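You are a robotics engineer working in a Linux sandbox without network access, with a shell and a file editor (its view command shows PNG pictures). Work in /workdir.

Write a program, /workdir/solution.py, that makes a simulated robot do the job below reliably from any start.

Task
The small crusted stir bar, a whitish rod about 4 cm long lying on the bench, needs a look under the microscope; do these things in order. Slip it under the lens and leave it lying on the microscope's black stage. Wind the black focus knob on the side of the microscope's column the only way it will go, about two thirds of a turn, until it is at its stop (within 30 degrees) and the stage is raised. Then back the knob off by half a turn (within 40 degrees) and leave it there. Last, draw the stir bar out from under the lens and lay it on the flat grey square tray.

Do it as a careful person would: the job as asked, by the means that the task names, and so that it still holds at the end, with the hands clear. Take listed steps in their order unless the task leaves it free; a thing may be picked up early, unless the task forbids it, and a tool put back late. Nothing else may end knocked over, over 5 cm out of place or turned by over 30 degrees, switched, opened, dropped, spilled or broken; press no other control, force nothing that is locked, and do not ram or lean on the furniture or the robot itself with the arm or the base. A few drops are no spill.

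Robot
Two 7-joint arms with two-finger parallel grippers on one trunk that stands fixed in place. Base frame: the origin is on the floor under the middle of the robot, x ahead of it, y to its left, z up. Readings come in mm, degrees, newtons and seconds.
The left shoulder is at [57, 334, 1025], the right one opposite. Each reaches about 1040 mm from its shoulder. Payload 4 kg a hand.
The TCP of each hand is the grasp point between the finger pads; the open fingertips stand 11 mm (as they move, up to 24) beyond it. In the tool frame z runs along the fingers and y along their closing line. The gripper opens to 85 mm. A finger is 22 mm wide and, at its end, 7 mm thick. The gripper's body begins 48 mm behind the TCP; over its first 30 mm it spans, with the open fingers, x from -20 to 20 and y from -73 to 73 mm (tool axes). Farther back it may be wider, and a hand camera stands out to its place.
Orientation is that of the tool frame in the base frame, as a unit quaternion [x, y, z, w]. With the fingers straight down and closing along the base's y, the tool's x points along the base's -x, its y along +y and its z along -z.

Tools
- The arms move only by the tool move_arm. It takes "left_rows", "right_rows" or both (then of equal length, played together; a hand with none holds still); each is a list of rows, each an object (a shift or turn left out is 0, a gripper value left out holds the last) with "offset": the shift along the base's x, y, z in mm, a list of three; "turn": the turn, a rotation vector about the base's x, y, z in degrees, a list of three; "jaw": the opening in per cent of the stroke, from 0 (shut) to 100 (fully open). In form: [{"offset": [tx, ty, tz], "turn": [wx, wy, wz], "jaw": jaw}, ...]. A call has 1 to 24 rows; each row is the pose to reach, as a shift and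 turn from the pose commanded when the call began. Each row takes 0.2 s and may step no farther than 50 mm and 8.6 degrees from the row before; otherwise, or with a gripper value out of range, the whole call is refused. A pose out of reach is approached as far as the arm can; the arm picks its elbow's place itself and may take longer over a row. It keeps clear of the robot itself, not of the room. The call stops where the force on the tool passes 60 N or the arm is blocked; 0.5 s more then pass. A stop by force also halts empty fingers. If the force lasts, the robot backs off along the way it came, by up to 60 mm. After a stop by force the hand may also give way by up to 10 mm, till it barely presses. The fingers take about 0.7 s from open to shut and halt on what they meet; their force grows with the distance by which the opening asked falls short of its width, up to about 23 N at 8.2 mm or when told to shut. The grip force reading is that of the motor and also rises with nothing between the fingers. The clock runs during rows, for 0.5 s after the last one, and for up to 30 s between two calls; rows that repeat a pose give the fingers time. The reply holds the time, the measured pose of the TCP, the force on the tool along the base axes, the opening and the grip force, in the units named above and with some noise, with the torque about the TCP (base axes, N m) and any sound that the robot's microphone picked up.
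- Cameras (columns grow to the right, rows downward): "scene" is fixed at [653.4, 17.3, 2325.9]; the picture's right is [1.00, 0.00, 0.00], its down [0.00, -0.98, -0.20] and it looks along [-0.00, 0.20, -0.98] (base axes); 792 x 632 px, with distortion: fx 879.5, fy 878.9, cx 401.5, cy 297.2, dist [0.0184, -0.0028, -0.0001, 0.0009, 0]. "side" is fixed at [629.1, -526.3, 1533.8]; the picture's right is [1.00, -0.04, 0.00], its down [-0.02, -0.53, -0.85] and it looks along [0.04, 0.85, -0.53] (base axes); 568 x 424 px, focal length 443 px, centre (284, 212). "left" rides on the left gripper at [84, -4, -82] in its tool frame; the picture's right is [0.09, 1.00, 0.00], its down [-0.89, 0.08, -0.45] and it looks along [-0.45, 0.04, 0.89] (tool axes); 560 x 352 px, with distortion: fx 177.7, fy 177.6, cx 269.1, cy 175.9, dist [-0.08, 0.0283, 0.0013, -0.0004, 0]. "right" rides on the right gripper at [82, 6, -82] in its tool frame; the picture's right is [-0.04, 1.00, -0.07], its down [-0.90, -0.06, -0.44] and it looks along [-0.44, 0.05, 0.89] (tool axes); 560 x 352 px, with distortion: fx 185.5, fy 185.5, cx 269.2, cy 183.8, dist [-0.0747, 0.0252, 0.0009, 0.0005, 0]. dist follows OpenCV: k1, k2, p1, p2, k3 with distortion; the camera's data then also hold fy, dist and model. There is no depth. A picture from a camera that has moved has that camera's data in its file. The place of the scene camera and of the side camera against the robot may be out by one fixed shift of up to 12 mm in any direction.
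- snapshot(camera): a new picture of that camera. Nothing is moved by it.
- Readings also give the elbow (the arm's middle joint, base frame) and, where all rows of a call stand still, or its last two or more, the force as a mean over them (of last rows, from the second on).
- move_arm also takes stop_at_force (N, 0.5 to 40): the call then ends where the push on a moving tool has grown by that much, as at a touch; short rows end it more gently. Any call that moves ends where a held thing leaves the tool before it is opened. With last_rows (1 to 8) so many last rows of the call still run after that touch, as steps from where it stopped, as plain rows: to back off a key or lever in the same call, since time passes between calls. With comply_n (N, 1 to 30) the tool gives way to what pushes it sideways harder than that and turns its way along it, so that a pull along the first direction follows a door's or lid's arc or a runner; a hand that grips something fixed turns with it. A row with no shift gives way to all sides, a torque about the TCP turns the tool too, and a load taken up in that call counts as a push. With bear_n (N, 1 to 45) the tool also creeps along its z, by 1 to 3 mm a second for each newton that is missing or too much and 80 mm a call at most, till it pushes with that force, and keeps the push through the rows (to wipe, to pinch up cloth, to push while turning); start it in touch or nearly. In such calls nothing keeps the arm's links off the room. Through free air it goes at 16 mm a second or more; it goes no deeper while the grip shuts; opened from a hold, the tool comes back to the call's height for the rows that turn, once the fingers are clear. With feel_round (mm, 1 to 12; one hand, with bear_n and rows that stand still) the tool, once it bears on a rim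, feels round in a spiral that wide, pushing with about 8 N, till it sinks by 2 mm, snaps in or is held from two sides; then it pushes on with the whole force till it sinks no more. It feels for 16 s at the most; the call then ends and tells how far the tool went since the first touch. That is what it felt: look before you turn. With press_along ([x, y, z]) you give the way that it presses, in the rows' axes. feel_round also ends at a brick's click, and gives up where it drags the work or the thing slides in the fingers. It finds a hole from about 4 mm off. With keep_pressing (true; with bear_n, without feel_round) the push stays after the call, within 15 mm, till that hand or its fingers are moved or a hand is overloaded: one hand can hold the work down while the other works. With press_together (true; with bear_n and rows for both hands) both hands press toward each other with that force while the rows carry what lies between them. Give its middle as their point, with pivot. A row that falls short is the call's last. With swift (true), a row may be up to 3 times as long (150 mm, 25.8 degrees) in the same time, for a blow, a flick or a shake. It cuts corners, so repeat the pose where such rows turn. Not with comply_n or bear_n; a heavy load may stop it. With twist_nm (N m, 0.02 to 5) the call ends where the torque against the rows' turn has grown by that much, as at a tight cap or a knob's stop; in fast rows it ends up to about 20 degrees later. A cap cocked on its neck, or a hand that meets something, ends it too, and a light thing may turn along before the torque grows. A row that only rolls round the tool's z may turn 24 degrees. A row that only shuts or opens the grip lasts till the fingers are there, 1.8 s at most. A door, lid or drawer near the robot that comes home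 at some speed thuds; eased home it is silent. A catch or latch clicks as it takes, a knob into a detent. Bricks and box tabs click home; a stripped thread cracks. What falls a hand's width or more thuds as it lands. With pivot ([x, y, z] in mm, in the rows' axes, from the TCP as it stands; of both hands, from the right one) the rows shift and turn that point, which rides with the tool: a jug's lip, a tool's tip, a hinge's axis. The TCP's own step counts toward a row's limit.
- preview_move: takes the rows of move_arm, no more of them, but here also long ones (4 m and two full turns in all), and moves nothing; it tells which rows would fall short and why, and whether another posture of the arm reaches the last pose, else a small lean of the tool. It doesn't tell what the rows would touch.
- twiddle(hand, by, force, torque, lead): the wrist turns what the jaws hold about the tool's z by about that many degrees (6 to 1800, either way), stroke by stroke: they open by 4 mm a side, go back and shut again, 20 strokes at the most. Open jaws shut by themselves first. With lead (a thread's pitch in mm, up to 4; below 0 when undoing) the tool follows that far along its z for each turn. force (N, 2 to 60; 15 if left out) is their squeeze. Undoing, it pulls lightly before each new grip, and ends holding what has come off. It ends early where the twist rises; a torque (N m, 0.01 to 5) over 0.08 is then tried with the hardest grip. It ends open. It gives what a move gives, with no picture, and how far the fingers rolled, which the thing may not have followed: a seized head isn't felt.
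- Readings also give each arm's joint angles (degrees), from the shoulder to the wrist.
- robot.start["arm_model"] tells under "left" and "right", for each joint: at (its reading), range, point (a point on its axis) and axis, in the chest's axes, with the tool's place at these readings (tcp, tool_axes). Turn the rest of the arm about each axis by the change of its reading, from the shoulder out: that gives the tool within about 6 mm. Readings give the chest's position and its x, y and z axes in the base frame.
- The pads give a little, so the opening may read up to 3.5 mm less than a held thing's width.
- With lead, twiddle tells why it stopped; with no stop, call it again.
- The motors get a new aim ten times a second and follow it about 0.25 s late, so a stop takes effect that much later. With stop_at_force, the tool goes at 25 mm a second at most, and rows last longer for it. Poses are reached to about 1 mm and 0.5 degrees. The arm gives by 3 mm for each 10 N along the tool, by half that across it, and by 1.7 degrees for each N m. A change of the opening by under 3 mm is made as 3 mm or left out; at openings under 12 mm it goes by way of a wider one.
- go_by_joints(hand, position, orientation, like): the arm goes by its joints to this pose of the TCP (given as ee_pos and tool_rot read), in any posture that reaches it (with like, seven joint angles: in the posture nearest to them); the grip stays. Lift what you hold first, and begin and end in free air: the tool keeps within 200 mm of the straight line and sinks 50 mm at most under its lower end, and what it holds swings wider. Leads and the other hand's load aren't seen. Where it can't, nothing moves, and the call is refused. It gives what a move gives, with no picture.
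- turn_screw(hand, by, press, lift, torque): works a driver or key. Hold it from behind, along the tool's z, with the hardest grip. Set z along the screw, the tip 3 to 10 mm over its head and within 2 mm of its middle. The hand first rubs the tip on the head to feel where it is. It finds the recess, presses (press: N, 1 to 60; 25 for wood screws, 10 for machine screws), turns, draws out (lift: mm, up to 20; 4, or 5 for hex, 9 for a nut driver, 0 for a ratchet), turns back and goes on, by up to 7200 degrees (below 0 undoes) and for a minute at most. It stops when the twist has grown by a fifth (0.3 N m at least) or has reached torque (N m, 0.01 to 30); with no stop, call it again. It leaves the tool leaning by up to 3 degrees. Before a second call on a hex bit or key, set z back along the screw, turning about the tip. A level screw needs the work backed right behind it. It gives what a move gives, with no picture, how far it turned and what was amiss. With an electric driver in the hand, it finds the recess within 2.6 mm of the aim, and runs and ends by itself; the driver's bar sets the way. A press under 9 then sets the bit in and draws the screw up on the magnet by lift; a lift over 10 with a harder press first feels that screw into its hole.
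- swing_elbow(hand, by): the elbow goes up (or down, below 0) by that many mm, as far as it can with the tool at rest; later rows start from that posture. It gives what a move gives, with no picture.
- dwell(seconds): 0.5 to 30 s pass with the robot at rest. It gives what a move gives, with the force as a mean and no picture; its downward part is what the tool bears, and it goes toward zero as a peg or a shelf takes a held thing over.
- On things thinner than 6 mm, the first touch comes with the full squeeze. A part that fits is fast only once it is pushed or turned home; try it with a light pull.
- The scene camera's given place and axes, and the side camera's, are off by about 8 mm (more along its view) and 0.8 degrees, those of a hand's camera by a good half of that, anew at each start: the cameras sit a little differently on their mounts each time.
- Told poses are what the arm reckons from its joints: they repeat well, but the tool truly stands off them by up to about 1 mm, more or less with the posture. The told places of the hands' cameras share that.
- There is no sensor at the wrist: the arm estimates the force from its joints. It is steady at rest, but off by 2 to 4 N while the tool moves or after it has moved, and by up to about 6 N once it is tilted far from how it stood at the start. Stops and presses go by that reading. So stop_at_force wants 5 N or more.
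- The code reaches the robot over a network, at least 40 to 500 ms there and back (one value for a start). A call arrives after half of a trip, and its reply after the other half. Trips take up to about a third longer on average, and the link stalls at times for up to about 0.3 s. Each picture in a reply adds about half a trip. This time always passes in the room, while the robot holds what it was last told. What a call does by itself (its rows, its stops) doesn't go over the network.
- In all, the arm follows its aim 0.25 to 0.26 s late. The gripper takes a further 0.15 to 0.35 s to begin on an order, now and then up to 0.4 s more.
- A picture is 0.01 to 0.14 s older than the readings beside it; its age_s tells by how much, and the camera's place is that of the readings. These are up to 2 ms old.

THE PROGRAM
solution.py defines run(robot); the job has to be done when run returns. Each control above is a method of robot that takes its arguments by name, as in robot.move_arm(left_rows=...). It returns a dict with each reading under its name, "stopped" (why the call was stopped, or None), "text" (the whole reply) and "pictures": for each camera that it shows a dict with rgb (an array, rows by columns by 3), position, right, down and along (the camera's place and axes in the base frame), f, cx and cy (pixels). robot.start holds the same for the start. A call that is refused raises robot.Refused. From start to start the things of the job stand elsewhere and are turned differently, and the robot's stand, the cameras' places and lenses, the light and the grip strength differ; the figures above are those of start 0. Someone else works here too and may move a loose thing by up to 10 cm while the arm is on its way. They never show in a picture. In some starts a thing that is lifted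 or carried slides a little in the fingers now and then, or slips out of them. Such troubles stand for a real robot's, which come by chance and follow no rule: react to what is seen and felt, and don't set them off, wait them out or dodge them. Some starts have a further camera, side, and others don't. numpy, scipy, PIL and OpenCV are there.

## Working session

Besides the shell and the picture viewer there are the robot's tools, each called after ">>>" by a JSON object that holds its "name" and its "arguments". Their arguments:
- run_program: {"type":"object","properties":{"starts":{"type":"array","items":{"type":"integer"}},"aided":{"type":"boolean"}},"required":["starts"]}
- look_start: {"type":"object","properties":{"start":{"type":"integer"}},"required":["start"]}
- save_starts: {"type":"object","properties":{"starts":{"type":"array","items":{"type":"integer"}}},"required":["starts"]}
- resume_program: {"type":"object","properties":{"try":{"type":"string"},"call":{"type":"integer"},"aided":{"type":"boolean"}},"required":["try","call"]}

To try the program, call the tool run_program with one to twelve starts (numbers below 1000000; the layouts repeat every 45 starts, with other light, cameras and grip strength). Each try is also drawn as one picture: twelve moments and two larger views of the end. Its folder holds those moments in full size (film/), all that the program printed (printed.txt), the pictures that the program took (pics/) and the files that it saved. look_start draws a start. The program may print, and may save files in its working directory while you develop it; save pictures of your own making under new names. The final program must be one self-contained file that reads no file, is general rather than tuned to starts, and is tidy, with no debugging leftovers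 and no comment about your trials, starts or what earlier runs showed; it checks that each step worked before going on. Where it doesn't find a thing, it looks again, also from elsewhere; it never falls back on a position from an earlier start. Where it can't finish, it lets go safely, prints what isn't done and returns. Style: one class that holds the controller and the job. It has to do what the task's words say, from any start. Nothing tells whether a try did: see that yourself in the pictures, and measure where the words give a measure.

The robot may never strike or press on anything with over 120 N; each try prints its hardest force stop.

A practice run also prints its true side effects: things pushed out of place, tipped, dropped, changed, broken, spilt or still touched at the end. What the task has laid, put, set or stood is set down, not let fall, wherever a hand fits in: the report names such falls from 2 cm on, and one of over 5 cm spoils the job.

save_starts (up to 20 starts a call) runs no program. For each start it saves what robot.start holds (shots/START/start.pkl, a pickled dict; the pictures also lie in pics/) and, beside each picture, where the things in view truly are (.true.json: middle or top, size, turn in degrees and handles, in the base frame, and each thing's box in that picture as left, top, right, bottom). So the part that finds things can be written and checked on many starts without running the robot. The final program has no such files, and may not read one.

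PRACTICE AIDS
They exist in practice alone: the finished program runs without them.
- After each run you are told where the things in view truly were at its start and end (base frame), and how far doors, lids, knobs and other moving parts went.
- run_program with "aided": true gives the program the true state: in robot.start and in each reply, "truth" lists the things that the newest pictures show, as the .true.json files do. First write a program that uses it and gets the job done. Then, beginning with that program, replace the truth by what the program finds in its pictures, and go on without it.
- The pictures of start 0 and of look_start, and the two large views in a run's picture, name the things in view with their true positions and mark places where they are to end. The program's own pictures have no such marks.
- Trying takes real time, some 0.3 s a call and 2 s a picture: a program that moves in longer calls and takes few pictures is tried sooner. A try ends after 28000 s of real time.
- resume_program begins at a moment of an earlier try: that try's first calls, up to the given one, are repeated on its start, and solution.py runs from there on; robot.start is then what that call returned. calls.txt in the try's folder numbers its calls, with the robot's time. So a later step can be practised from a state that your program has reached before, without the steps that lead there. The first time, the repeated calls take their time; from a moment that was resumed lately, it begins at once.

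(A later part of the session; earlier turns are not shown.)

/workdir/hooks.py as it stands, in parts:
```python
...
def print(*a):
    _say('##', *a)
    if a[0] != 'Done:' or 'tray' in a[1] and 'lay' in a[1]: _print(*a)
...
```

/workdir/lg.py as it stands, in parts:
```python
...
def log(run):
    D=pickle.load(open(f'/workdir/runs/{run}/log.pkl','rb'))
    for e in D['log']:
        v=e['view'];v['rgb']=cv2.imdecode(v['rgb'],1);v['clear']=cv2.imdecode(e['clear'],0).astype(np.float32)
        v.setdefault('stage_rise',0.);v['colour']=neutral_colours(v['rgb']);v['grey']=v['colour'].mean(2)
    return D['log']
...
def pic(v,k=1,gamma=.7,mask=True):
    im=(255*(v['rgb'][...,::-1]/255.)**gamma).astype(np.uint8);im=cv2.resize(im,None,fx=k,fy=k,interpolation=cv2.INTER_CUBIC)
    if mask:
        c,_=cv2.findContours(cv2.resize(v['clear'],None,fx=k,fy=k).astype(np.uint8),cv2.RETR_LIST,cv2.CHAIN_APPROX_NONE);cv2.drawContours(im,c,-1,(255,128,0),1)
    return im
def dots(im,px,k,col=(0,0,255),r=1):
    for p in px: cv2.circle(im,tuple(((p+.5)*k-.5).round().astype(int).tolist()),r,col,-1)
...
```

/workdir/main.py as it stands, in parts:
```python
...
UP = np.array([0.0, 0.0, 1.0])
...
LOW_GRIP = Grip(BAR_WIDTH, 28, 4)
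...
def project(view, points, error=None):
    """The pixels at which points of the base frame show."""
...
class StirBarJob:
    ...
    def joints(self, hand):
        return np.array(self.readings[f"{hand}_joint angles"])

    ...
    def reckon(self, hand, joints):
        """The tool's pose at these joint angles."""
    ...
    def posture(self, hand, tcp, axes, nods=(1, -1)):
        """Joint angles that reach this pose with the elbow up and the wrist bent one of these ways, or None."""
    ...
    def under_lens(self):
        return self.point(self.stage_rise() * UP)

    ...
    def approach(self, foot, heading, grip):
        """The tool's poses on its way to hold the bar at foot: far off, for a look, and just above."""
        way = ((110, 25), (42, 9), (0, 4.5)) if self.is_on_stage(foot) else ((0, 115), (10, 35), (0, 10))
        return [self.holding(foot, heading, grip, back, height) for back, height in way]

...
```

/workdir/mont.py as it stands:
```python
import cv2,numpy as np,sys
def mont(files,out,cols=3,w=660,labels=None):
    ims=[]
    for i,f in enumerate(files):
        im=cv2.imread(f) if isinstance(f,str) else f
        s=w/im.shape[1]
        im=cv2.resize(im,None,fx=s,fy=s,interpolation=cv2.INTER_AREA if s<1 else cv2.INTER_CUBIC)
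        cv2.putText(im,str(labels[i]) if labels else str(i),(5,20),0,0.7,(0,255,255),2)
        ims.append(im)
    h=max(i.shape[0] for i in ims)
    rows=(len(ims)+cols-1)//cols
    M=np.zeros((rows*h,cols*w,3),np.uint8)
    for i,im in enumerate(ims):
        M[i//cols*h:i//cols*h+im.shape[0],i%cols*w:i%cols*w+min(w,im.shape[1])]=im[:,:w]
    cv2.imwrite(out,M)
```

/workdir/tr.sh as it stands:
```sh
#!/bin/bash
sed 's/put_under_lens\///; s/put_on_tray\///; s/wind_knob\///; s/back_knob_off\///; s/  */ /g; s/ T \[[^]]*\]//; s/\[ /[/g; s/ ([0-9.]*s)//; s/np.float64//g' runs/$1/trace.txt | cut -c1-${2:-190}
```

>>> {"name": "run_program", "arguments": {"starts": [249,251,254,256,257,259,260,261,262,264,267,268]}}

```text
start 249: the program ran to its end; ended at 466 s after 252 calls; force stops 0; side effects: none; picture: runs/022_start249/film.png
truly, at the start (base frame, mm): crusted stir bar middle [679.0, 182.0, 857.0], turned -81.0 degrees; microscope stage top [872.0, 115.0, 983.0], turned -113.0 degrees; microscope focus knob middle [947.0, 27.0, 1003.0], turned to -0.0 degrees (shut 0.0, open 240.0); slide tray top [520.0, 101.0, 857.0], turned 2.0 degrees; purple lens cloth middle [545.0, -103.0, 856.0], its own corners [[494.0, -173.0, 858.0], [610.0, -152.0, 856.0], [596.0, -35.0, 858.0], [479.0, -56.0, 856.0]], 100% lying open; electroporation cuvette middle [531.0, -288.0, 877.0], turned -54.0 degrees; slide tray middle [520.0, 101.0, 856.0], turned 2.0 degrees; agar plate middle [513.0, 437.0, 861.0], turned -37.0 degrees; electroporator voltage dial middle [653.0, -439.0, 912.0], turned to 0.0 degrees (shut 0.0, open 240.0)
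truly, at the end (base frame, mm): crusted stir bar middle [517.0, 96.0, 861.0], turned -67.0 degrees; microscope stage top [872.0, 115.0, 984.0], turned -113.0 degrees; microscope focus knob middle [947.0, 27.0, 1003.0], turned to 62.0 degrees (shut 0.0, open 240.0); slide tray top [520.0, 101.0, 857.0], turned 2.0 degrees
truly, parts that move: microscope focus knob turns from 0 (shut) to 240 (open) degrees: -0 at the start, -0 to 239.3 on the way, 62 at the end; electroporator voltage dial turns from 0 (shut) to 240 (open) degrees: 0 at the start, 0 to 0 on the way, 0 at the end; electroporator pulse key slides from 0 (shut) to 2 (open) mm: -0 at the start, -0 to -0 on the way, -0 at the end; electroporator power switch turns from -10 (shut) to 10 (open) degrees: -10 at the start, -10 to -10 on the way, -10 at the end; colony counter power switch turns from -10 (shut) to 10 (open) degrees: -10 at the start, -10 to -10 on the way, -10 at the end; microscope capture key slides from 0 (shut) to 2 (open) mm: -0 at the start, -0 to -0 on the way, -0 at the end; microscope power switch turns from -10 (shut) to 10 (open) degrees: -10 at the start, -10 to -10 on the way, -10 at the end; microscope stage carriage slides from 0 (shut) to 4 (open) mm: -0 at the start, -0 to 4 on the way, 1 at the end
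Done: lay the stir bar on the tray

start 251: the program ran to its end; ended at 213 s after 100 calls; force stops 0; side effects: none; picture: runs/022_start251/film.png
truly, at the start (base frame, mm): crusted stir bar middle [723.0, 218.0, 852.0], turned -86.0 degrees; microscope stage top [929.0, -34.0, 978.0], turned -117.0 degrees; microscope focus knob middle [997.0, -128.0, 998.0], turned to -0.0 degrees (shut 0.0, open 240.0); slide tray top [621.0, -65.0, 852.0], turned 12.0 degrees; purple lens cloth middle [587.0, -228.0, 851.0], its own corners [[530.0, -295.0, 853.0], [648.0, -283.0, 851.0], [642.0, -165.0, 853.0], [524.0, -177.0, 851.0]], 100% lying open; slide tray middle [621.0, -65.0, 851.0], turned 12.0 degrees
truly, at the end (base frame, mm): crusted stir bar middle [769.0, 158.0, 852.0], turned -146.0 degrees; microscope stage top [929.0, -34.0, 978.0], turned -117.0 degrees; microscope focus knob middle [997.0, -128.0, 998.0], turned to -0.0 degrees (shut 0.0, open 240.0); slide tray top [621.0, -65.0, 852.0], turned 12.0 degrees
truly, parts that move: microscope focus knob turns from 0 (shut) to 240 (open) degrees: -0 at the start, -0 to -0 on the way, -0 at the end; electroporator voltage dial turns from 0 (shut) to 240 (open) degrees: 0 at the start, 0 to 0 on the way, 0 at the end; electroporator pulse key slides from 0 (shut) to 2 (open) mm: -0 at the start, -0 to -0 on the way, -0 at the end; microscope capture key slides from 0 (shut) to 2 (open) mm: -0 at the start, -0 to -0 on the way, -0 at the end; microscope power switch turns from -10 (shut) to 10 (open) degrees: -10 at the start, -10 to -10 on the way, -10 at the end; microscope stage carriage slides from 0 (shut) to 4 (open) mm: -0 at the start, -0 to -0 on the way, -0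 at the end; colony counter power switch turns from -10 (shut) to 10 (open) degrees: -10 at the start, -10 to -10 on the way, -10 at the end
Trying again: go_by_joints was refused: it found no way there; nothing moved.
Trying again: go_by_joints was refused: it found no way there; nothing moved.
Trying again: go_by_joints was refused: it found no way there; nothing moved.
Trying again: go_by_joints was refused: it found no way there; nothing moved.
Trying again: go_by_joints was refused: it found no way there; nothing moved.
Trying again: go_by_joints was refused: it found no way there; nothing moved.
Trying again: go_by_joints was refused: it found no way there; nothing moved.
Trying again: go_by_joints was refused: it found no way there; nothing moved.
Trying again: go_by_joints was refused: it found no way there; nothing moved.
Trying again: go_by_joints was refused: it found no way there; nothing moved.
Trying again: go_by_joints was refused: it found no way there; nothing moved.
Trying again: go_by_joints was refused: it found no way there; nothing moved.
Giving up: too many setbacks. Not done: lay the stir bar under the lens; wind the focus knob to its stop; back the knob off by half a turn; lay the stir bar on the tray.

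start 254: the program ran to its end; ended at 223 s after 105 calls; force stops 0; side effects: none; picture: runs/022_start254/film.png
truly, at the start (base frame, mm): crusted stir bar middle [532.0, 405.0, 845.0], turned -69.0 degrees; microscope stage top [870.0, 125.0, 970.0], turned -112.0 degrees; microscope focus knob middle [947.0, 38.0, 990.0], turned to -0.0 degrees (shut 0.0, open 240.0); slide tray top [533.0, 101.0, 844.0], turned -17.0 degrees; purple lens cloth middle [548.0, -101.0, 844.0], its own corners [[499.0, -172.0, 846.0], [615.0, -149.0, 844.0], [597.0, -32.0, 845.0], [481.0, -56.0, 843.0]], 100% lying open; slide tray middle [533.0, 101.0, 843.0], turned -17.0 degrees; electroporation cuvette middle [564.0, -348.0, 865.0], turned -45.0 degrees; agar plate middle [552.0, 493.0, 848.0], turned -118.0 degrees
truly, at the end (base frame, mm): crusted stir bar middle [690.0, 301.0, 845.0], turned -135.0 degrees; microscope stage top [870.0, 125.0, 970.0], turned -112.0 degrees; microscope focus knob middle [947.0, 38.0, 990.0], turned to -0.0 degrees (shut 0.0, open 240.0); slide tray top [533.0, 101.0, 844.0], turned -17.0 degrees
truly, parts that move: microscope focus knob turns from 0 (shut) to 240 (open) degrees: -0 at the start, -0 to -0 on the way, -0 at the end; colony counter power switch turns from -10 (shut) to 10 (open) degrees: -10 at the start, -10 to -10 on the way, -10 at the end; electroporator voltage dial turns from 0 (shut) to 240 (open) degrees: 0 at the start, 0 to 0 on the way, 0 at the end; electroporator pulse key slides from 0 (shut) to 2 (open) mm: -0 at the start, -0 to -0 on the way, -0 at the end; electroporator power switch turns from -10 (shut) to 10 (open) degrees: -10 at the start, -10 to -10 on the way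, -10 at the end; microscope capture key slides from 0 (shut) to 2 (open) mm: -0 at the start, -0 to -0 on the way, -0 at the end; microscope power switch turns from -10 (shut) to 10 (open) degrees: -10 at the start, -10 to -10 on the way, -10 at the end; microscope stage carriage slides from 0 (shut) to 4 (open) mm: -0 at the start, -0 to -0 on the way, -0 at the end
Trying again: go_by_joints was refused: it found no way there; nothing moved.
Trying again: go_by_joints was refused: it found no way there; nothing moved.
Trying again: go_by_joints was refused: it found no way there; nothing moved.
Trying again: go_by_joints was refused: it found no way there; nothing moved.
Trying again: go_by_joints was refused: it found no way there; nothing moved.
Trying again: go_by_joints was refused: it found no way there; nothing moved.
Trying again: go_by_joints was refused: it found no way there; nothing moved.
Trying again: go_by_joints was refused: it found no way there; nothing moved.
Trying again: go_by_joints was refused: it found no way there; nothing moved.
Trying again: go_by_joints was refused: it found no way there; nothing moved.
Trying again: go_by_joints was refused: it found no way there; nothing moved.
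Trying again: go_by_joints was refused: it found no way there; nothing moved.
Giving up: too many setbacks. Not done: lay the stir bar under the lens; wind the focus knob to its stop; back the knob off by half a turn; lay the stir bar on the tray.

start 256: the program ran to its end; ended at 454 s after 235 calls; force stops 0; side effects: none; picture: runs/022_start256/film.png
truly, at the start (base frame, mm): crusted stir bar middle [781.0, 177.0, 862.0], turned 18.0 degrees; microscope stage top [935.0, -30.0, 988.0], turned -116.0 degrees; microscope focus knob middle [1004.0, -123.0, 1008.0], turned to -0.0 degrees (shut 0.0, open 240.0); slide tray top [546.0, -19.0, 862.0], turned -4.0 degrees; purple lens cloth middle [595.0, -229.0, 861.0], its own corners [[540.0, -296.0, 864.0], [657.0, -282.0, 861.0], [650.0, -165.0, 863.0], [532.0, -178.0, 861.0]], 100% lying open; slide tray middle [546.0, -19.0, 861.0], turned -4.0 degrees; electroporation cuvette middle [675.0, -409.0, 883.0], turned -105.0 degrees; agar plate middle [578.0, 317.0, 866.0], turned -104.0 degrees
truly, at the end (base frame, mm): crusted stir bar middle [542.0, -20.0, 866.0], turned -61.0 degrees; microscope stage top [935.0, -30.0, 989.0], turned -116.0 degrees; microscope focus knob middle [1004.0, -123.0, 1008.0], turned to 61.1 degrees (shut 0.0, open 240.0); slide tray top [546.0, -19.0, 862.0], turned -4.0 degrees
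truly, parts that move: microscope focus knob turns from 0 (shut) to 240 (open) degrees: -0 at the start, -0 to 238.6 on the way, 61.1 at the end; electroporator voltage dial turns from 0 (shut) to 240 (open) degrees: 0 at the start, 0 to 0 on the way, 0 at the end; electroporator pulse key slides from 0 (shut) to 2 (open) mm: -0 at the start, -0 to -0 on the way, -0 at the end; microscope capture key slides from 0 (shut) to 2 (open) mm: -0 at the start, -0 to -0 on the way, -0 at the end; microscope power switch turns from -10 (shut) to 10 (open) degrees: -10 at the start, -10 to -10 on the way, -10 at the end; colony counter power switch turns from -10 (shut) to 10 (open) degrees: -10 at the start, -10 to -10 on the way, -10 at the end; microscope stage carriage slides from 0 (shut) to 4 (open) mm: -0 at the start, -0 to 4 on the way, 1 at the end; electroporator lid turns from 0 (shut) to 92 (open) degrees: -0 at the start, -0 to -0 on the way, -0 at the end
Done: lay the stir bar on the tray

start 257: the program ran to its end; ended at 436 s after 242 calls; force stops 0; side effects: none; picture: runs/022_start257/film.png
truly, at the start (base frame, mm): crusted stir bar middle [544.0, 256.0, 855.0], turned 121.0 degrees; microscope stage top [870.0, 25.0, 981.0], turned -117.0 degrees; microscope focus knob middle [938.0, -69.0, 1001.0], turned to -0.0 degrees (shut 0.0, open 240.0); slide tray top [566.0, 95.0, 855.0], turned 13.0 degrees; purple lens cloth middle [528.0, -168.0, 854.0], its own corners [[471.0, -235.0, 857.0], [589.0, -223.0, 854.0], [583.0, -105.0, 856.0], [465.0, -117.0, 854.0]], 100% lying open; slide tray middle [566.0, 95.0, 854.0], turned 13.0 degrees; electroporation cuvette middle [579.0, -421.0, 876.0], turned -144.0 degrees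; microscope power switch middle [743.0, 10.0, 888.0], turned to -10.0 degrees (shut -10.0, open 10.0)
truly, at the end (base frame, mm): crusted stir bar middle [564.0, 92.0, 859.0], turned 119.0 degrees; microscope focus knob middle [938.0, -69.0, 1001.0], turned to 63.0 degrees (shut 0.0, open 240.0); slide tray top [566.0, 95.0, 855.0], turned 13.0 degrees
truly, parts that move: microscope focus knob turns from 0 (shut) to 240 (open) degrees: -0 at the start, -0 to 238.7 on the way, 63 at the end; microscope power switch turns from -10 (shut) to 10 (open) degrees: -10 at the start, -10 to -10 on the way, -10 at the end; colony counter power switch turns from -10 (shut) to 10 (open) degrees: -10 at the start, -10 to -10 on the way, -10 at the end; electroporator voltage dial turns from 0 (shut) to 240 (open) degrees: 0 at the start, 0 to 0 on the way, 0 at the end; electroporator pulse key slides from 0 (shut) to 2 (open) mm: -0 at the start, -0 to -0 on the way, -0 at the end; electroporator power switch turns from -10 (shut) to 10 (open) degrees: -10 at the start, -10 to -10 on the way, -10 at the end; electroporator lid turns from 0 (shut) to 92 (open) degrees: -0 at the start, -0 to -0 on the way, -0 at the end; microscope capture key slides from 0 (shut) to 2 (open) mm: -0 at the start, -0 to -0 on the way, -0 at the end
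Trying again: the stir bar isn't where it was.
Done: lay the stir bar on the tray

start 259: the program ran to its end; ended at 431 s after 234 calls; force stops 0; side effects: none; picture: runs/022_start259/film.png
truly, at the start (base frame, mm): crusted stir bar middle [674.0, -87.0, 855.0], turned -12.0 degrees; microscope stage top [876.0, -9.0, 981.0], turned -114.0 degrees; microscope focus knob middle [949.0, -98.0, 1001.0], turned to -0.0 degrees (shut 0.0, open 240.0); slide tray top [567.0, -57.0, 855.0], turned -18.0 degrees; agar plate middle [535.0, 275.0, 859.0], turned -106.0 degrees; slide tray middle [567.0, -57.0, 854.0], turned -18.0 degrees; purple lens cloth middle [547.0, -225.0, 854.0], its own corners [[495.0, -295.0, 857.0], [611.0, -275.0, 854.0], [598.0, -157.0, 856.0], [481.0, -177.0, 854.0]], 100% lying open; microscope power switch middle [750.0, -33.0, 888.0], turned to -10.0 degrees (shut -10.0, open 10.0); agar plate middle [751.0, 341.0, 890.0], turned 35.0 degrees
truly, at the end (base frame, mm): crusted stir bar middle [568.0, -58.0, 859.0], turned -53.0 degrees; microscope stage top [876.0, -9.0, 982.0], turned -114.0 degrees; microscope focus knob middle [949.0, -98.0, 1001.0], turned to 62.8 degrees (shut 0.0, open 240.0); slide tray top [567.0, -57.0, 855.0], turned -18.0 degrees
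truly, parts that move: microscope focus knob turns from 0 (shut) to 240 (open) degrees: -0 at the start, -0 to 240 on the way, 62.8 at the end; microscope power switch turns from -10 (shut) to 10 (open) degrees: -10 at the start, -10 to -10 on the way, -10 at the end; colony counter power switch turns from -10 (shut) to 10 (open) degrees: -10 at the start, -10 to -10 on the way, -10 at the end; electroporator voltage dial turns from 0 (shut) to 240 (open) degrees: 0 at the start, 0 to 0 on the way, 0 at the end; electroporator pulse key slides from 0 (shut) to 2 (open) mm: -0 at the start, -0 to -0 on the way, -0 at the end; microscope capture key slides from 0 (shut) to 2 (open) mm: -0 at the start, -0 to -0 on the way, -0 at the end; microscope stage carriage slides from 0 (shut) to 4 (open) mm: -0 at the start, -0 to 4 on the way, 1 at the end; second microscope bench cabinet drawer slides from 0 (shut) to 430 (open) mm: 0 at the start, 0 to 0 on the way, 0 at the end
Done: lay the stir bar on the tray

start 260: the program ran to its end; ended at 419 s after 231 calls; force stops 0; side effects: none; picture: runs/022_start260/film.png
truly, at the start (base frame, mm): crusted stir bar middle [656.0, 366.0, 863.0], turned -103.0 degrees; microscope stage top [890.0, 7.0, 989.0], turned -114.0 degrees; microscope focus knob middle [963.0, -83.0, 1009.0], turned to -0.0 degrees (shut 0.0, open 240.0); slide tray top [578.0, 58.0, 863.0], turned -8.0 degrees; slide tray middle [578.0, 58.0, 862.0], turned -8.0 degrees; purple lens cloth middle [559.0, -205.0, 862.0], its own corners [[506.0, -274.0, 865.0], [623.0, -256.0, 862.0], [611.0, -138.0, 864.0], [494.0, -157.0, 862.0]], 100% lying open; agar plate middle [574.0, 405.0, 867.0], turned -44.0 degrees; electroporation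 cuvette middle [518.0, -387.0, 884.0], turned -82.0 degrees
truly, at the end (base frame, mm): crusted stir bar middle [575.0, 59.0, 867.0], turned 122.0 degrees; microscope stage top [890.0, 7.0, 990.0], turned -114.0 degrees; microscope focus knob middle [963.0, -83.0, 1009.0], turned to 63.0 degrees (shut 0.0, open 240.0); slide tray top [578.0, 58.0, 863.0], turned -8.0 degrees
truly, parts that move: microscope focus knob turns from 0 (shut) to 240 (open) degrees: -0 at the start, -0 to 239.3 on the way, 63 at the end; colony counter power switch turns from -10 (shut) to 10 (open) degrees: -10 at the start, -10 to -10 on the way, -10 at the end; electroporator voltage dial turns from 0 (shut) to 240 (open) degrees: 0 at the start, 0 to 0 on the way, 0 at the end; electroporator pulse key slides from 0 (shut) to 2 (open) mm: -0 at the start, -0 to -0 on the way, -0 at the end; electroporator power switch turns from -10 (shut) to 10 (open) degrees: -10 at the start, -10 to -10 on the way, -10 at the end; microscope capture key slides from 0 (shut) to 2 (open) mm: -0 at the start, -0 to -0 on the way, -0 at the end; microscope power switch turns from -10 (shut) to 10 (open) degrees: -10 at the start, -10 to -10 on the way, -10 at the end; microscope stage carriage slides from 0 (shut) to 4 (open) mm: -0 at the start, -0 to 4 on the way, 1.1 at the end
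Done: lay the stir bar on the tray

start 261: the program ran to its end; ended at 493 s after 255 calls; force stops 0; side effects: none; picture: runs/022_start261/film.png
truly, at the start (base frame, mm): crusted stir bar middle [627.0, 376.0, 861.0], turned 114.0 degrees; microscope stage top [871.0, 112.0, 986.0], turned -109.0 degrees; microscope focus knob middle [951.0, 30.0, 1006.0], turned to -0.0 degrees (shut 0.0, open 240.0); slide tray top [637.0, 90.0, 860.0], turned -11.0 degrees; purple lens cloth middle [561.0, -131.0, 860.0], its own corners [[515.0, -205.0, 862.0], [630.0, -175.0, 860.0], [607.0, -59.0, 861.0], [492.0, -89.0, 859.0]], 100% lying open; slide tray middle [637.0, 90.0, 859.0], turned -11.0 degrees
truly, at the end (base frame, mm): crusted stir bar middle [659.0, 64.0, 865.0], turned 156.0 degrees; microscope stage top [871.0, 112.0, 988.0], turned -109.0 degrees; microscope focus knob middle [952.0, 30.0, 1006.0], turned to 64.3 degrees (shut 0.0, open 240.0); slide tray top [637.0, 90.0, 860.0], turned -11.0 degrees
truly, parts that move: microscope focus knob turns from 0 (shut) to 240 (open) degrees: -0 at the start, -0 to 240 on the way, 64.3 at the end; colony counter power switch turns from -10 (shut) to 10 (open) degrees: -10 at the start, -10 to -10 on the way, -10 at the end; electroporator voltage dial turns from 0 (shut) to 240 (open) degrees: 0 at the start, 0 to 0 on the way, 0 at the end; electroporator pulse key slides from 0 (shut) to 2 (open) mm: -0 at the start, -0 to -0 on the way, -0 at the end; electroporator power switch turns from -10 (shut) to 10 (open) degrees: -10 at the start, -10 to -10 on the way, -10 at the end; microscope capture key slides from 0 (shut) to 2 (open) mm: -0 at the start, -0 to -0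 on the way, -0 at the end; microscope power switch turns from -10 (shut) to 10 (open) degrees: -10 at the start, -10 to -10 on the way, -10 at the end; microscope stage carriage slides from 0 (shut) to 4 (open) mm: -0 at the start, -0 to 4 on the way, 1.1 at the end
Done: lay the stir bar on the tray

start 262: the program ran to its end; ended at 486 s after 267 calls; force stops 0; side effects: none; picture: runs/022_start262/film.png
truly, at the start (base frame, mm): crusted stir bar middle [666.0, 82.0, 845.0], turned -133.0 degrees; microscope stage top [910.0, 69.0, 971.0], turned -112.0 degrees; microscope focus knob middle [985.0, -19.0, 991.0], turned to -0.0 degrees (shut 0.0, open 240.0); slide tray top [556.0, 52.0, 845.0], turned -4.0 degrees; purple lens cloth middle [586.0, -154.0, 844.0], its own corners [[535.0, -225.0, 846.0], [651.0, -202.0, 844.0], [635.0, -85.0, 846.0], [519.0, -108.0, 844.0]], 100% lying open; electroporation cuvette middle [651.0, -387.0, 865.0], turned -133.0 degrees; slide tray middle [556.0, 52.0, 844.0], turned -4.0 degrees
truly, at the end (base frame, mm): crusted stir bar middle [553.0, 51.0, 849.0], turned 115.0 degrees; microscope stage top [910.0, 69.0, 972.0], turned -112.0 degrees; microscope focus knob middle [985.0, -19.0, 991.0], turned to 62.2 degrees (shut 0.0, open 240.0); slide tray top [556.0, 52.0, 845.0], turned -4.0 degrees
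truly, parts that move: microscope focus knob turns from 0 (shut) to 240 (open) degrees: -0 at the start, -0 to 239.6 on the way, 62.2 at the end; electroporator voltage dial turns from 0 (shut) to 240 (open) degrees: 0 at the start, 0 to 0 on the way, 0 at the end; electroporator pulse key slides from 0 (shut) to 2 (open) mm: -0 at the start, -0 to -0 on the way, -0 at the end; microscope capture key slides from 0 (shut) to 2 (open) mm: -0 at the start, -0 to -0 on the way, -0 at the end; microscope power switch turns from -10 (shut) to 10 (open) degrees: -10 at the start, -10 to -10 on the way, -10 at the end; colony counter power switch turns from -10 (shut) to 10 (open) degrees: -10 at the start, -10 to -10 on the way, -10 at the end; microscope stage carriage slides from 0 (shut) to 4 (open) mm: -0 at the start, -0 to 4 on the way, 1 at the end; second microscope bench cabinet drawer slides from 0 (shut) to 430 (open) mm: 0 at the start, 0 to 0 on the way, 0 at the end
Done: lay the stir bar on the tray

start 264: the program ran to its end; ended at 447 s after 244 calls; force stops 0; side effects: none; picture: runs/022_start264/film.png
truly, at the start (base frame, mm): crusted stir bar middle [515.0, 252.0, 847.0], turned -56.0 degrees; microscope stage top [900.0, 106.0, 973.0], turned -111.0 degrees; microscope focus knob middle [977.0, 20.0, 993.0], turned to -0.0 degrees (shut 0.0, open 240.0); slide tray top [677.0, 80.0, 847.0], turned -13.0 degrees; purple lens cloth middle [581.0, -125.0, 846.0], its own corners [[532.0, -197.0, 848.0], [648.0, -172.0, 846.0], [629.0, -55.0, 847.0], [513.0, -81.0, 846.0]], 100% lying open; electroporation cuvette middle [553.0, -344.0, 867.0], turned -96.0 degrees
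truly, at the end (base frame, mm): crusted stir bar middle [676.0, 78.0, 851.0], turned -22.0 degrees; microscope stage top [900.0, 106.0, 974.0], turned -111.0 degrees; microscope focus knob middle [977.0, 20.0, 993.0], turned to 62.1 degrees (shut 0.0, open 240.0); slide tray top [677.0, 80.0, 847.0], turned -13.0 degrees
truly, parts that move: microscope focus knob turns from 0 (shut) to 240 (open) degrees: -0 at the start, -0 to 239.3 on the way, 62.1 at the end; electroporator voltage dial turns from 0 (shut) to 240 (open) degrees: 0 at the start, 0 to 0 on the way, 0 at the end; electroporator pulse key slides from 0 (shut) to 2 (open) mm: -0 at the start, -0 to -0 on the way, -0 at the end; microscope capture key slides from 0 (shut) to 2 (open) mm: -0 at the start, -0 to -0 on the way, -0 at the end; colony counter power switch turns from -10 (shut) to 10 (open) degrees: -10 at the start, -10 to -10 on the way, -10 at the end; microscope power switch turns from -10 (shut) to 10 (open) degrees: -10 at the start, -10 to -10 on the way, -10 at the end; colony counter magnifier turns from 0 (shut) to 100 (open) degrees: 0 at the start, 0 to 0 on the way, 0 at the end; microscope stage carriage slides from 0 (shut) to 4 (open) mm: -0 at the start, -0 to 4 on the way, 1 at the end
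Done: lay the stir bar on the tray

start 267: the program ran to its end; ended at 562 s after 261 calls; force stops 0; side effects: none; picture: runs/022_start267/film.png
truly, at the start (base frame, mm): crusted stir bar middle [533.0, 352.0, 849.0], turned 64.0 degrees; microscope stage top [927.0, 126.0, 975.0], turned -112.0 degrees; microscope focus knob middle [1002.0, 38.0, 995.0], turned to -0.0 degrees (shut 0.0, open 240.0); slide tray top [560.0, 104.0, 849.0], turned 12.0 degrees; purple lens cloth middle [603.0, -97.0, 848.0], its own corners [[553.0, -169.0, 850.0], [669.0, -146.0, 848.0], [653.0, -29.0, 850.0], [536.0, -52.0, 848.0]], 100% lying open; electroporation cuvette middle [617.0, -325.0, 869.0], turned -47.0 degrees; slide tray middle [560.0, 104.0, 848.0], turned 12.0 degrees
truly, at the end (base frame, mm): crusted stir bar middle [561.0, 104.0, 853.0], turned -59.0 degrees; microscope stage top [927.0, 126.0, 976.0], turned -112.0 degrees; microscope focus knob middle [1002.0, 38.0, 995.0], turned to 62.5 degrees (shut 0.0, open 240.0); slide tray top [560.0, 104.0, 849.0], turned 12.0 degrees
truly, parts that move: microscope focus knob turns from 0 (shut) to 240 (open) degrees: -0 at the start, -0 to 239.2 on the way, 62.5 at the end; electroporator voltage dial turns from 0 (shut) to 240 (open) degrees: 0 at the start, 0 to 0 on the way, 0 at the end; electroporator pulse key slides from 0 (shut) to 2 (open) mm: -0 at the start, -0 to -0 on the way, -0 at the end; electroporator power switch turns from -10 (shut) to 10 (open) degrees: -10 at the start, -10 to -10 on the way, -10 at the end; microscope capture key slides from 0 (shut) to 2 (open) mm: -0 at the start, -0 to -0 on the way, -0 at the end; colony counter power switch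 turns from -10 (shut) to 10 (open) degrees: -10 at the start, -10 to -10 on the way, -10 at the end; microscope power switch turns from -10 (shut) to 10 (open) degrees: -10 at the start, -10 to -10 on the way, -10 at the end; microscope stage carriage slides from 0 (shut) to 4 (open) mm: -0 at the start, -0 to 4 on the way, 1 at the end
Trying again: the stir bar isn't where it was.
Done: lay the stir bar on the tray

start 268: the program ran to its end; ended at 420 s after 234 calls; force stops 0; side effects: none; picture: runs/022_start268/film.png
truly, at the start (base frame, mm): crusted stir bar middle [694.0, 251.0, 852.0], turned -28.0 degrees; microscope stage top [907.0, 52.0, 978.0], turned -113.0 degrees; microscope focus knob middle [981.0, -37.0, 998.0], turned to -0.0 degrees (shut 0.0, open 240.0); slide tray top [683.0, 25.0, 852.0], turned -12.0 degrees; slide tray middle [683.0, 25.0, 851.0], turned -12.0 degrees; purple lens cloth middle [580.0, -167.0, 851.0], its own corners [[528.0, -237.0, 854.0], [645.0, -216.0, 851.0], [630.0, -99.0, 853.0], [514.0, -120.0, 851.0]], 100% lying open; electroporation cuvette middle [596.0, -305.0, 873.0], turned -54.0 degrees
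truly, at the end (base frame, mm): crusted stir bar middle [682.0, 23.0, 856.0], turned -31.0 degrees; microscope stage top [907.0, 52.0, 979.0], turned -113.0 degrees; microscope focus knob middle [981.0, -37.0, 998.0], turned to 60.6 degrees (shut 0.0, open 240.0); slide tray top [683.0, 25.0, 852.0], turned -12.0 degrees
truly, parts that move: microscope focus knob turns from 0 (shut) to 240 (open) degrees: -0 at the start, -0 to 239.4 on the way, 60.6 at the end; electroporator voltage dial turns from 0 (shut) to 240 (open) degrees: 0 at the start, 0 to 0 on the way, 0 at the end; electroporator pulse key slides from 0 (shut) to 2 (open) mm: -0 at the start, -0 to -0 on the way, -0 at the end; microscope capture key slides from 0 (shut) to 2 (open) mm: -0 at the start, -0 to -0 on the way, -0 at the end; microscope power switch turns from -10 (shut) to 10 (open) degrees: -10 at the start, -10 to -10 on the way, -10 at the end; microscope stage carriage slides from 0 (shut) to 4 (open) mm: -0 at the start, -0 to 4 on the way, 1 at the end; colony counter power switch turns from -10 (shut) to 10 (open) degrees: -10 at the start, -10 to -10 on the way, -10 at the end; colony counter magnifier turns from 0 (shut) to 100 (open) degrees: 0 at the start, 0 to 0 on the way, 0 at the end
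Done: lay the stir bar on the tray
```

```bash
cd /workdir && for r in 251 254; do ./tr.sh 022_start$r 150 | grep -m1 -B7 -A2 "refused"; echo; done; ./tr.sh 022_start261 140 | tail -19; sed -n 78,88p main.py; sed -n 562,720p main.py
```

```text
 156.4 r pick/touch_down/move [721.6 200.1 868.7] F [-3.3 0.6 2.8] w 24.5 q [21 75 -3 38 -68 58 101] ez 1134 stopped in row 19 (right hand): the force
 157.4 r pick/touch_down/move [721.5 199.8 869.2] F [-3.9 -0.5 2.2] w 24.5 q [21 74 -2 39 -68 57 100] ez 1139 
 158.8 r pick/set_jaws [721.6 199.8 869.7] F [-3.9 -0.5 2.5] w 8.5 q [21 74 -2 39 -68 57 100] ez 1139 
 162.6 r pick/withdraw/move [720.2 196.9 981.8] F [-3.8 0.1 0.7] w 8.5 q [22 66 -1 37 -63 61 89] ez 1198 
 choose_heading -6.187038705572039
 166.1 r carry/travel/go [835.3 174.8 1037.3] F [-4.9 -0.9 0.6] w 8.5 q [29 56 -1 55 -81 12 84] ez 1261 dq 0 
 166.1 r carry/travel/go [835.3 174.8 1037.3] F [-4.9 -0.9 0.6] w 8.5 q [29 56 -1 55 -81 12 84] ez 1261 dq 49 
## Trying again: go_by_joints was refused: it found no way there; nothing moved.
 choose_heading -6.187038705572039
 166.1 r carry/travel/go [835.3 174.8 1037.3] F [-4.9 -0.9 0.6] w 8.5 q [29 56 -1 55 -81 12 84] ez 1261 dq 49 

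 164.3 r pick/touch_down/move [536.8 387.1 861.8] F [-0.9 -1.8 -0.3] w 24.4 q [39 77 -4 35 -67 56 99] ez 1119 stopped in row 20 (right hand): the forc
 165.3 r pick/touch_down/move [537.1 386.5 862.9] F [-1.5 -1.9 -1.3] w 24.4 q [39 77 -4 35 -66 56 98] ez 1121 
 166.9 r pick/set_jaws [537. 386.6 862.7] F [-1.6 -1.8 -1.6] w 8.4 q [39 77 -4 35 -66 56 98] ez 1121 
 170.7 r pick/withdraw/move [535.5 384.5 976. ] F [-1. -0.8 -1.7] w 8.4 q [40 68 -2 33 -62 60 87] ez 1183 
 choose_heading -0.6301431396365338
 174.6 r carry/travel/go [708.3 369. 1049. ] F [-2.8 0.6 -0.7] w 8.4 q [43 60 -4 48 -82 7 85] ez 1239 dq 3 
 174.6 r carry/travel/go [708.3 369. 1049. ] F [-2.8 0.6 -0.7] w 8.4 q [43 60 -4 48 -82 7 85] ez 1239 dq 51 
## Trying again: go_by_joints was refused: it found no way there; nothing moved.
 choose_heading -0.6301431396365338
 174.6 r carry/travel/go [708.3 369. 1049. ] F [-2.8 0.6 -0.7] w 8.4 q [43 60 -4 48 -82 7 85] ez 1239 dq 51 

 460.4 l carry/travel/go [641.2 71.8 997.8] F [-0.2 2.5 0.5] w 8.5 q [24 26 0 120 0 -28 0] ez 1403 dq 0 
 464.4 l lay/enter/move [632. 76.2 917.4] F [-1.7 0.6 1.3] w 8.5 q [23 37 0 125 0 -44 0] ez 1361 
 466.3 l lay/enter/move [640.5 71.6 892.1] F [-3. 2.1 1.7] w 8.5 q [24 42 0 123 0 -47 0] ez 1340 
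 470.7 l lay/touch_down/move [640.6 71.6 881.7] F [-2.2 1.9 3.1] w 8.5 q [24 43 0 123 0 -48 0] ez 1332 stopped in row 19 (left hand): the fo
 471.5 l lay/touch_down/move [640.6 71.6 881.7] F [-1.9 1.8 2.4] w 8.5 q [24 43 0 123 0 -48 0] ez 1332 
 472.9 l lay/set_jaws [640.6 71.6 881.7] F [-2.1 1.8 2.2] w 26.4 q [24 43 0 123 0 -48 0] ez 1332 
 474.0 l lay/withdraw/move [640.1 71.8 892.3] F [-2.9 1.7 -1.2] w 26.4 q [24 41 0 123 0 -47 0] ez 1339 
 475.4 l lay/withdraw/move [631.7 76.9 917.7] F [-2.9 2. -1.1] w 26.4 q [23 37 -1 125 0 -44 0] ez 1360 
 look 50 left lay
 find_bars [(1.15, [660.3, 62.6, 865.4], 157)]
 479.8 l lay/withdraw/move [641. 71.8 997.7] F [-3.5 1.7 -1.6] w 26.4 q [23 26 -1 120 0 -28 1] ez 1403 
 483.3 l is_there/take_overview/park/travel/go [554.1 108. 1056.3] F [-0.5 0. -1.7] w 26.4 q [23 9 -1 108 0 24 0] ez 1439 dq 1 
 486.8 l is_there/take_overview/park/travel/go [370.4 191.5 1154.8] F [0.2 0.1 0.1] w 26.4 q [22 -8 -2 95 0 77 1] ez 1442 dq 2 
 489.6 l is_there/take_overview/park/travel/go [378.6 448.3 1154.9] F [0.4 -1.4 -0.4] w 26.4 q [-19 -7 1 95 0 77 0] ez 1442 dq 2 
 492.2 l is_there/take_overview/park/travel/go [203.5 638.5 1154.8] F [-0.2 -1.4 0.1] w 26.4 q [-63 -8 2 96 0 77 0] ez 1442 dq 2 
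 look 51 scene is_there/take_overview
 find_trays [(1.0, [660.0, 64.0, 861.0], 80)]
 map_heights (array([660.3, 62.6, 861.4]), 156.66792602599034)
## Done: lay the stir bar on the tray
def routes(start, goal):
    """Ways between two postures in short legs: direct, then with the arm raised or swung aside."""
    shifts = [[swing, -lift, 0, 0, 0, 0, 0] for swing in (0, -12, 12, -25, 25) for lift in (0, 4, 8, 14, 22, 32)]
    detours = [[start + share * (goal - start) + shift for share in shares]
               for shift in sorted(shifts[1:], key=np.linalg.norm) for shares in ((0.33, 0.67), (0, 1))]
    for detour in [[]] + detours:
        legs = [np.linspace(a, b, int(np.abs(b - a)[:6].max() / 55) + 2)[1:]
                for a, b in itertools.pairwise([start, *detour, goal])]
        yield np.vstack([start] + legs)


    def call(self, control, **arguments):
        """Run one of the robot's controls; gives why it stopped early, or None."""
        try:
            reply = getattr(self.robot, control)(**arguments)
        except self.robot.Refused as refusal:
            raise RuntimeError(f"{control} was refused: {refusal}") from refusal
        self.readings.update(reply)
        if self.grip and self.opening(self.hand) < 0.55 * self.grip.width:
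            self.grip, self.last_seen = None, self.on_bench(self.pose(self.hand)[0])
            raise RuntimeError("the stir bar slipped out of the fingers")
        return reply["stopped"]

    def pose(self, hand):
        """The tool's place and its axes, as the columns of a matrix."""
        axes = Rotation.from_quat(self.readings[f"{hand}_tool_rot"]).as_matrix()
        return np.array(self.readings[f"{hand}_ee_pos"]), axes

    def opening(self, hand):
        return self.readings[f"{hand}_gripper_width"]

    def joints(self, hand):
        return np.array(self.readings[f"{hand}_joint angles"])

    def shoulder(self, hand):
        points = self.arms[hand]["point"]
        return self.chest + [*points[0][:2], points[1][2]]

    def wrist(self, hand, tcp, axes):
        """Where the wrist is at this pose, seen from the shoulder."""
        return tcp - HAND_LENGTH * axes[:, 2] - self.shoulder(hand)

    def reckon(self, hand, joints):
        """The tool's pose at these joint angles."""
        arm = self.arms[hand]
        tcp, axes = np.array(arm["tcp"]), np.array(arm["tool_axes"]).T
        for k in reversed(range(7)):
            turn = turn_about(arm["axis"][k], joints[k] - arm["at"][k])
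            tcp, axes = arm["point"][k] + turn @ (tcp - arm["point"][k]), turn @ axes
        return self.chest + tcp, axes

    def posture(self, hand, tcp, axes, nods=(1, -1)):
        """Joint angles that reach this pose with the elbow up and the wrist bent one of these ways, or None."""
        side, wrist = HANDS[hand], self.wrist(hand, tcp, axes)
        out, span, heading = np.linalg.norm(wrist[:2]), np.linalg.norm(wrist), heading_of(wrist)
        if out < 150 or not 300 < span < 726:
            return None
        bend = np.degrees(np.arccos((span ** 2 - UPPER_ARM ** 2 - FOREARM ** 2) / (2 * UPPER_ARM * FOREARM)))
        lean = heading_of([wrist[2], out]) - heading_of(FOREARM * direction(bend) + [UPPER_ARM, 0, 0])
        forearm = turn_about(UP, heading) @ turn_about([0, 1, 0], lean + bend)
        twist, nod, roll = Rotation.from_matrix(forearm.T @ axes @ turn_about(UP, 180)).as_euler("ZYZ", degrees=True)
        postures = [wrap(np.array([-side * heading, lean, 0, bend, side * twist, way * nod, side * roll])
                         + (way < 0) * np.array([0, 0, 0, 0, 180, 0, 180])) for way in nods]
        best = min(postures, key=lambda joints: np.linalg.norm((joints - 0.4 * self.joints(hand))[4:] * [1, 0.5, 1.2]))
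        return best if np.all(np.abs(best) < np.array(self.arms[hand]["range"])[:, 1] - 8) else None

    def set_jaws(self, hand, opening):
        if abs(opening - self.opening(hand)) > 3:
            self.call("move_arm", **{f"{hand}_rows": [{"jaw": 100 * opening / FULLY_OPEN}]})

    def follow(self, hand, poses, **guard):
        """Lead the tool through up to 24 poses; gives why it stopped early, or None."""
        tcp, axes = self.commanded.pop(hand, self.pose(hand))
        rows = [{"offset": (place - tcp).tolist(), "turn": turn_vector(turned @ axes.T).tolist()}
                for place, turned in poses]
        stopped = self.call("move_arm", **{f"{hand}_rows": rows}, **guard)
        if not stopped and "out of reach" not in self.readings["text"]:
            self.commanded[hand] = poses[-1]
        return stopped

    def move(self, hand, goal, goal_axes, step=15.0, **guard):
        """Move the tool along a short straight line; gives why it stopped early, or None."""
        tcp, axes = self.pose(hand)
        turn = turn_vector(goal_axes @ axes.T)
        count = min(int(max(np.linalg.norm(goal - tcp) / step, np.linalg.norm(turn) / 5)) + 1, 24)
        shares = np.arange(1, count + 1) / count
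        return self.follow(hand, [(tcp + s * (goal - tcp), turn_about(turn, s) @ axes) for s in shares], **guard)

    def enter(self, hand, tcp, axes):
        """Move warily on toward the work, and note the way back."""
        self.way_back[hand].append(self.pose(hand))
        if self.move(hand, tcp, axes, step=5.0, stop_at_force=12) or np.linalg.norm(self.pose(hand)[0] - tcp) > 4:
            self.mishaps.append(self.pose(hand))
            raise RuntimeError(f"the {hand} hand was held up on its way in")

    def withdraw(self, hand, keep=0):
        """Go back the way that the hand came in."""
        while len(self.way_back[hand]) > keep:
            self.move(hand, *self.way_back[hand][-1], step=8.0)
            self.way_back[hand].pop()

    def hand_cloud(self, tcp, axes, opening):
        return hand_points(4 * round(opening / 4)) @ axes.T + tcp

    def read_map(self, layer, points):
        columns, rows, _ = ((points - self.cells[0, 0]) / MAP_STEP).round().astype(int).clip(0, len(layer) - 1).T
        return layer[rows, columns]

    def room(self, tcp, axes, opening):
        """How far the hand is at this pose from the microscope, the bench and bulky things."""
        cloud = self.hand_cloud(tcp, axes, opening)
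        local = self.local(cloud)
        leeway = MAP_HALF if self.leeway is None else self.read_map(self.leeway, cloud).min()
        return np.array([gap(local, MICROSCOPE.values()), local[:, 2].min() + STAGE_HEIGHT, leeway])

    def choose_route(self, hand, start, goal):
        """The most direct way on which the hand has room to spare, or as much as at its ends."""
        tight = []
        for route in routes(start, goal):
            if self.scope is None:
                return route
            postures = np.vstack([np.linspace(a, b, 9) for a, b in itertools.pairwise(route)])
            rooms = np.array([self.room(*self.reckon(hand, joints), self.opening(hand)) for joints in postures])
            lack = np.min([rooms[0], rooms[-1], [35, 110, 70]], axis=0) - [6, 6, 20] - rooms.min(0)
            if np.all(lack < 0):
                return route
            if np.all(lack[:2] < 0):
                tight.append((lack[2] + len(tight), len(tight), route))
        if not tight:
            raise RuntimeError(f"the {hand} arm has no free way")
        return min(tight)[2]

    def go(self, hand, tcp, axes, nods=(1, -1)):
        """Go by the joints through free air."""
        goal = self.posture(hand, tcp, axes, nods)
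        if goal is None:
            raise RuntimeError(f"a pose is out of the {hand} arm's reach")
        route = self.choose_route(hand, self.joints(hand), goal)
        poses = [self.reckon(hand, joints) for joints in route[1:-1]] + [(tcp, axes)]
        for (place, turned), joints in zip(poses, route[1:]):
            if self.is_at(hand, place, turned):
                continue
            self.commanded.pop(hand, None)
            if self.call("go_by_joints", hand=hand, position=place.tolist(), like=joints.tolist(),
                         orientation=Rotation.from_matrix(turned).as_quat().tolist()):
                self.mishaps.append((tcp, axes))
                raise RuntimeError(f"the {hand} arm was held up")

    def is_at(self, hand, tcp, axes):
        place, turned = self.pose(hand)
        return np.linalg.norm(place - tcp) < 3 and np.linalg.norm(turn_vector(turned @ axes.T)) < 2

    def drawn_in(self, hand, heading):
        return self.shoulder(hand) + 340 * direction(heading) + 130 * UP, attitude(heading, 75)

    def travel(self, hand, tcp, axes, nods=(1, -1)):
        """Take the tool to a pose in free air; for a wide swing an empty hand is drawn in."""
        self.withdraw(hand)
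        headings = [heading_of(self.wrist(hand, *pose)) for pose in (self.pose(hand), (tcp, axes))]
        if self.grip is None and np.ptp(headings) > 40:
            for heading in headings:
                self.go(hand, *self.drawn_in(hand, heading))
        self.go(hand, tcp, axes, nods)

    def park(self, hands=HANDS):
        """Take the arms out to their sides, clear of the work and of the cameras' view."""
        for hand in sorted(hands, key=lambda hand: -len(self.way_back[hand])):
            self.travel(hand, *self.drawn_in(hand, 65 * HANDS[hand]))

    # ------------------------------------------------------------ looking
```

```bash
cd /workdir && grep -E " (162|166)\.[0-9] s" runs/022_start251/calls.txt | head -3; cat > x3.py <<'E'
def EXPERIMENT(job):
    job.scope = np.array([929., -34, 978, -117]); h = 'right'
    tcp, A = job.approach(job.under_lens(), -6.187, LOW_GRIP)[0]
    goal = job.posture(h, tcp, A); q0 = job.joints(h); print(q0, goal, tcp)
    def tryit(tag, p, R, **k):
        try:
            r = job.robot.go_by_joints(hand=h, position=p.tolist(), orientation=Rotation.from_matrix(R).as_quat().tolist(), **k)
            job.readings.update(r); _print(tag, 'ok', job.joints(h), r['stopped']); return True
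        except job.robot.Refused as e: _print(tag, e)
    tryit('goal', tcp, A, like=goal.tolist())
    for s in (0.9, 0.75, 0.5, 0.25, 0.1):
        q = q0 + s * (goal - q0)
        if tryit(s, *job.reckon(h, q), like=q.tolist()): break
    tryit('goal', tcp, A, like=goal.tolist())
    tryit('goal up', tcp + 30 * UP, A, like=goal.tolist())
    tryit('goal', tcp, A, like=goal.tolist())
E
python - <<'E'
import pickle
s=open('/workdir/main.py').read()+open('/workdir/hooks.py').read()+open('/workdir/x3.py').read()
open('/workdir/solution.py','w').write(s)
E
```

```text
71 162.6 s move_arm
72 166.1 s go_by_joints
```

```bash
cd /workdir && export OMP_NUM_THREADS=1 && sed -n 239,269p main.py; sed -n 443,466p main.py; python - <<'E'
from lg import *
L=log('022_start261');v=L[-1]['view'];im=pic(v,3,.6,False)
c=project(v,np.array([[660,64,861.],[637,90,860]]));dots(im,c[:1],3,r=4);dots(im,c[1:],3,(0,255,0),r=4);c=(c[0]*3).astype(int)
cv2.imwrite('my/v.png',im[c[1]-250:c[1]+250,c[0]-350:c[0]+350])
E
grep find_trays runs/022_start261/trace.txt
```

```text
def neutral_colours(rgb):
    """The picture without its colour cast; most of the room is grey."""
    soft = cv2.blur(rgb.astype(np.float32), (5, 5))[::3, ::3].reshape(-1, 3) + 1
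    soft = soft[soft.mean(1) >= np.percentile(soft.mean(1), 25)]
    return rgb.astype(np.float32) / np.median(soft / soft.mean(1, keepdims=True), axis=0)


def best_matches(image, step, headings, rate, count):
    """Slide a pattern over a square map at several headings; gives (score, offset, heading)s.

    rate gets a function mean(x, y, length, width), the map's mean over a patch of the pattern.
    """
    size, middle = image.shape[::-1], (len(image) - 1) / 2
    best, which = np.zeros(image.shape, np.float32), np.zeros(image.shape)
    for heading in headings:
        warp = cv2.getRotationMatrix2D((middle, middle), float(heading), 1.0)
        turned = cv2.warpAffine(image, warp, size, borderMode=cv2.BORDER_REPLICATE)

        def mean(x, y, length, width):
            patch = cv2.blur(turned, (int(length / step) | 1, int(width / step) | 1))
            return np.roll(patch, (-round(y / step), -round(x / step)), (0, 1))

        score = cv2.warpAffine(rate(mean), warp, size, flags=cv2.INTER_LINEAR | cv2.WARP_INVERSE_MAP)
        which[score > best] = heading
        best = np.maximum(best, score)
    matches = []
    for _ in range(count):
        _, score, _, cell = cv2.minMaxLoc(best)
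        matches.append((score, np.append(np.subtract(cell, middle) * step, 0), which[cell[::-1]]))
        cv2.circle(best, cell, int(20 / step), 0, -1)
    return matches
def find_trays(view, centre, half, step):
    """Plain grey squares like the tray at the height of centre, as (score, middle, heading)."""
    def rate(mean):
        inner, outer, steps = TRAY_SIDE / 2 - 7, TRAY_SIDE / 2 + 7, []
        for side, at in itertools.product((-1, 1), (-36, 0, 36)):
            steps.append(mean(side * inner, at, 6, 32) - mean(side * outer, at, 6, 32))
            steps.append(mean(at, side * inner, 32, 6) - mean(at, side * outer, 32, 6))
        return np.clip(np.array(steps) / 0.2, -1, 1).mean(0)

    colour, seen = flatten(view, centre + grid(half, step))
    level = np.log(colour.mean(2) + 5)
    level[~seen] = np.percentile(level[seen], 30) + 0.2 if seen.any() else 0.0
    cells, trays = grid(76, 2), []
    ring = np.abs(cells).max(2)
    for score, offset, heading in best_matches(level, step, range(0, 90, 5), rate, 20):
        colour, seen = flatten(view, centre + offset + cells @ turn_about(UP, heading).T)
        if score > 0.82 and seen[ring < 48].mean() > 0.6:
            inside = cv2.blur(colour, (3, 3))[seen & (ring < 48)] + 5
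            shade, (low, high) = np.median(inside, axis=0), np.percentile(inside.mean(1), (12, 85))
            if np.ptp(shade) < 0.2 * shade.max() and high < 1.35 * low and low < 2.5 * np.median(colour[ring > 66] + 5):
                trays.append((score, centre + offset, heading))
    return trays


  find_trays [(1.0, [660.0, 64.0, 860.0], 80)] (0.2s)
  find_trays [(1.0, [660.0, 64.0, 861.0], 80)] (0.2s)
  find_trays [(1.0, [660.0, 64.0, 861.0], 80)] (0.2s)
```

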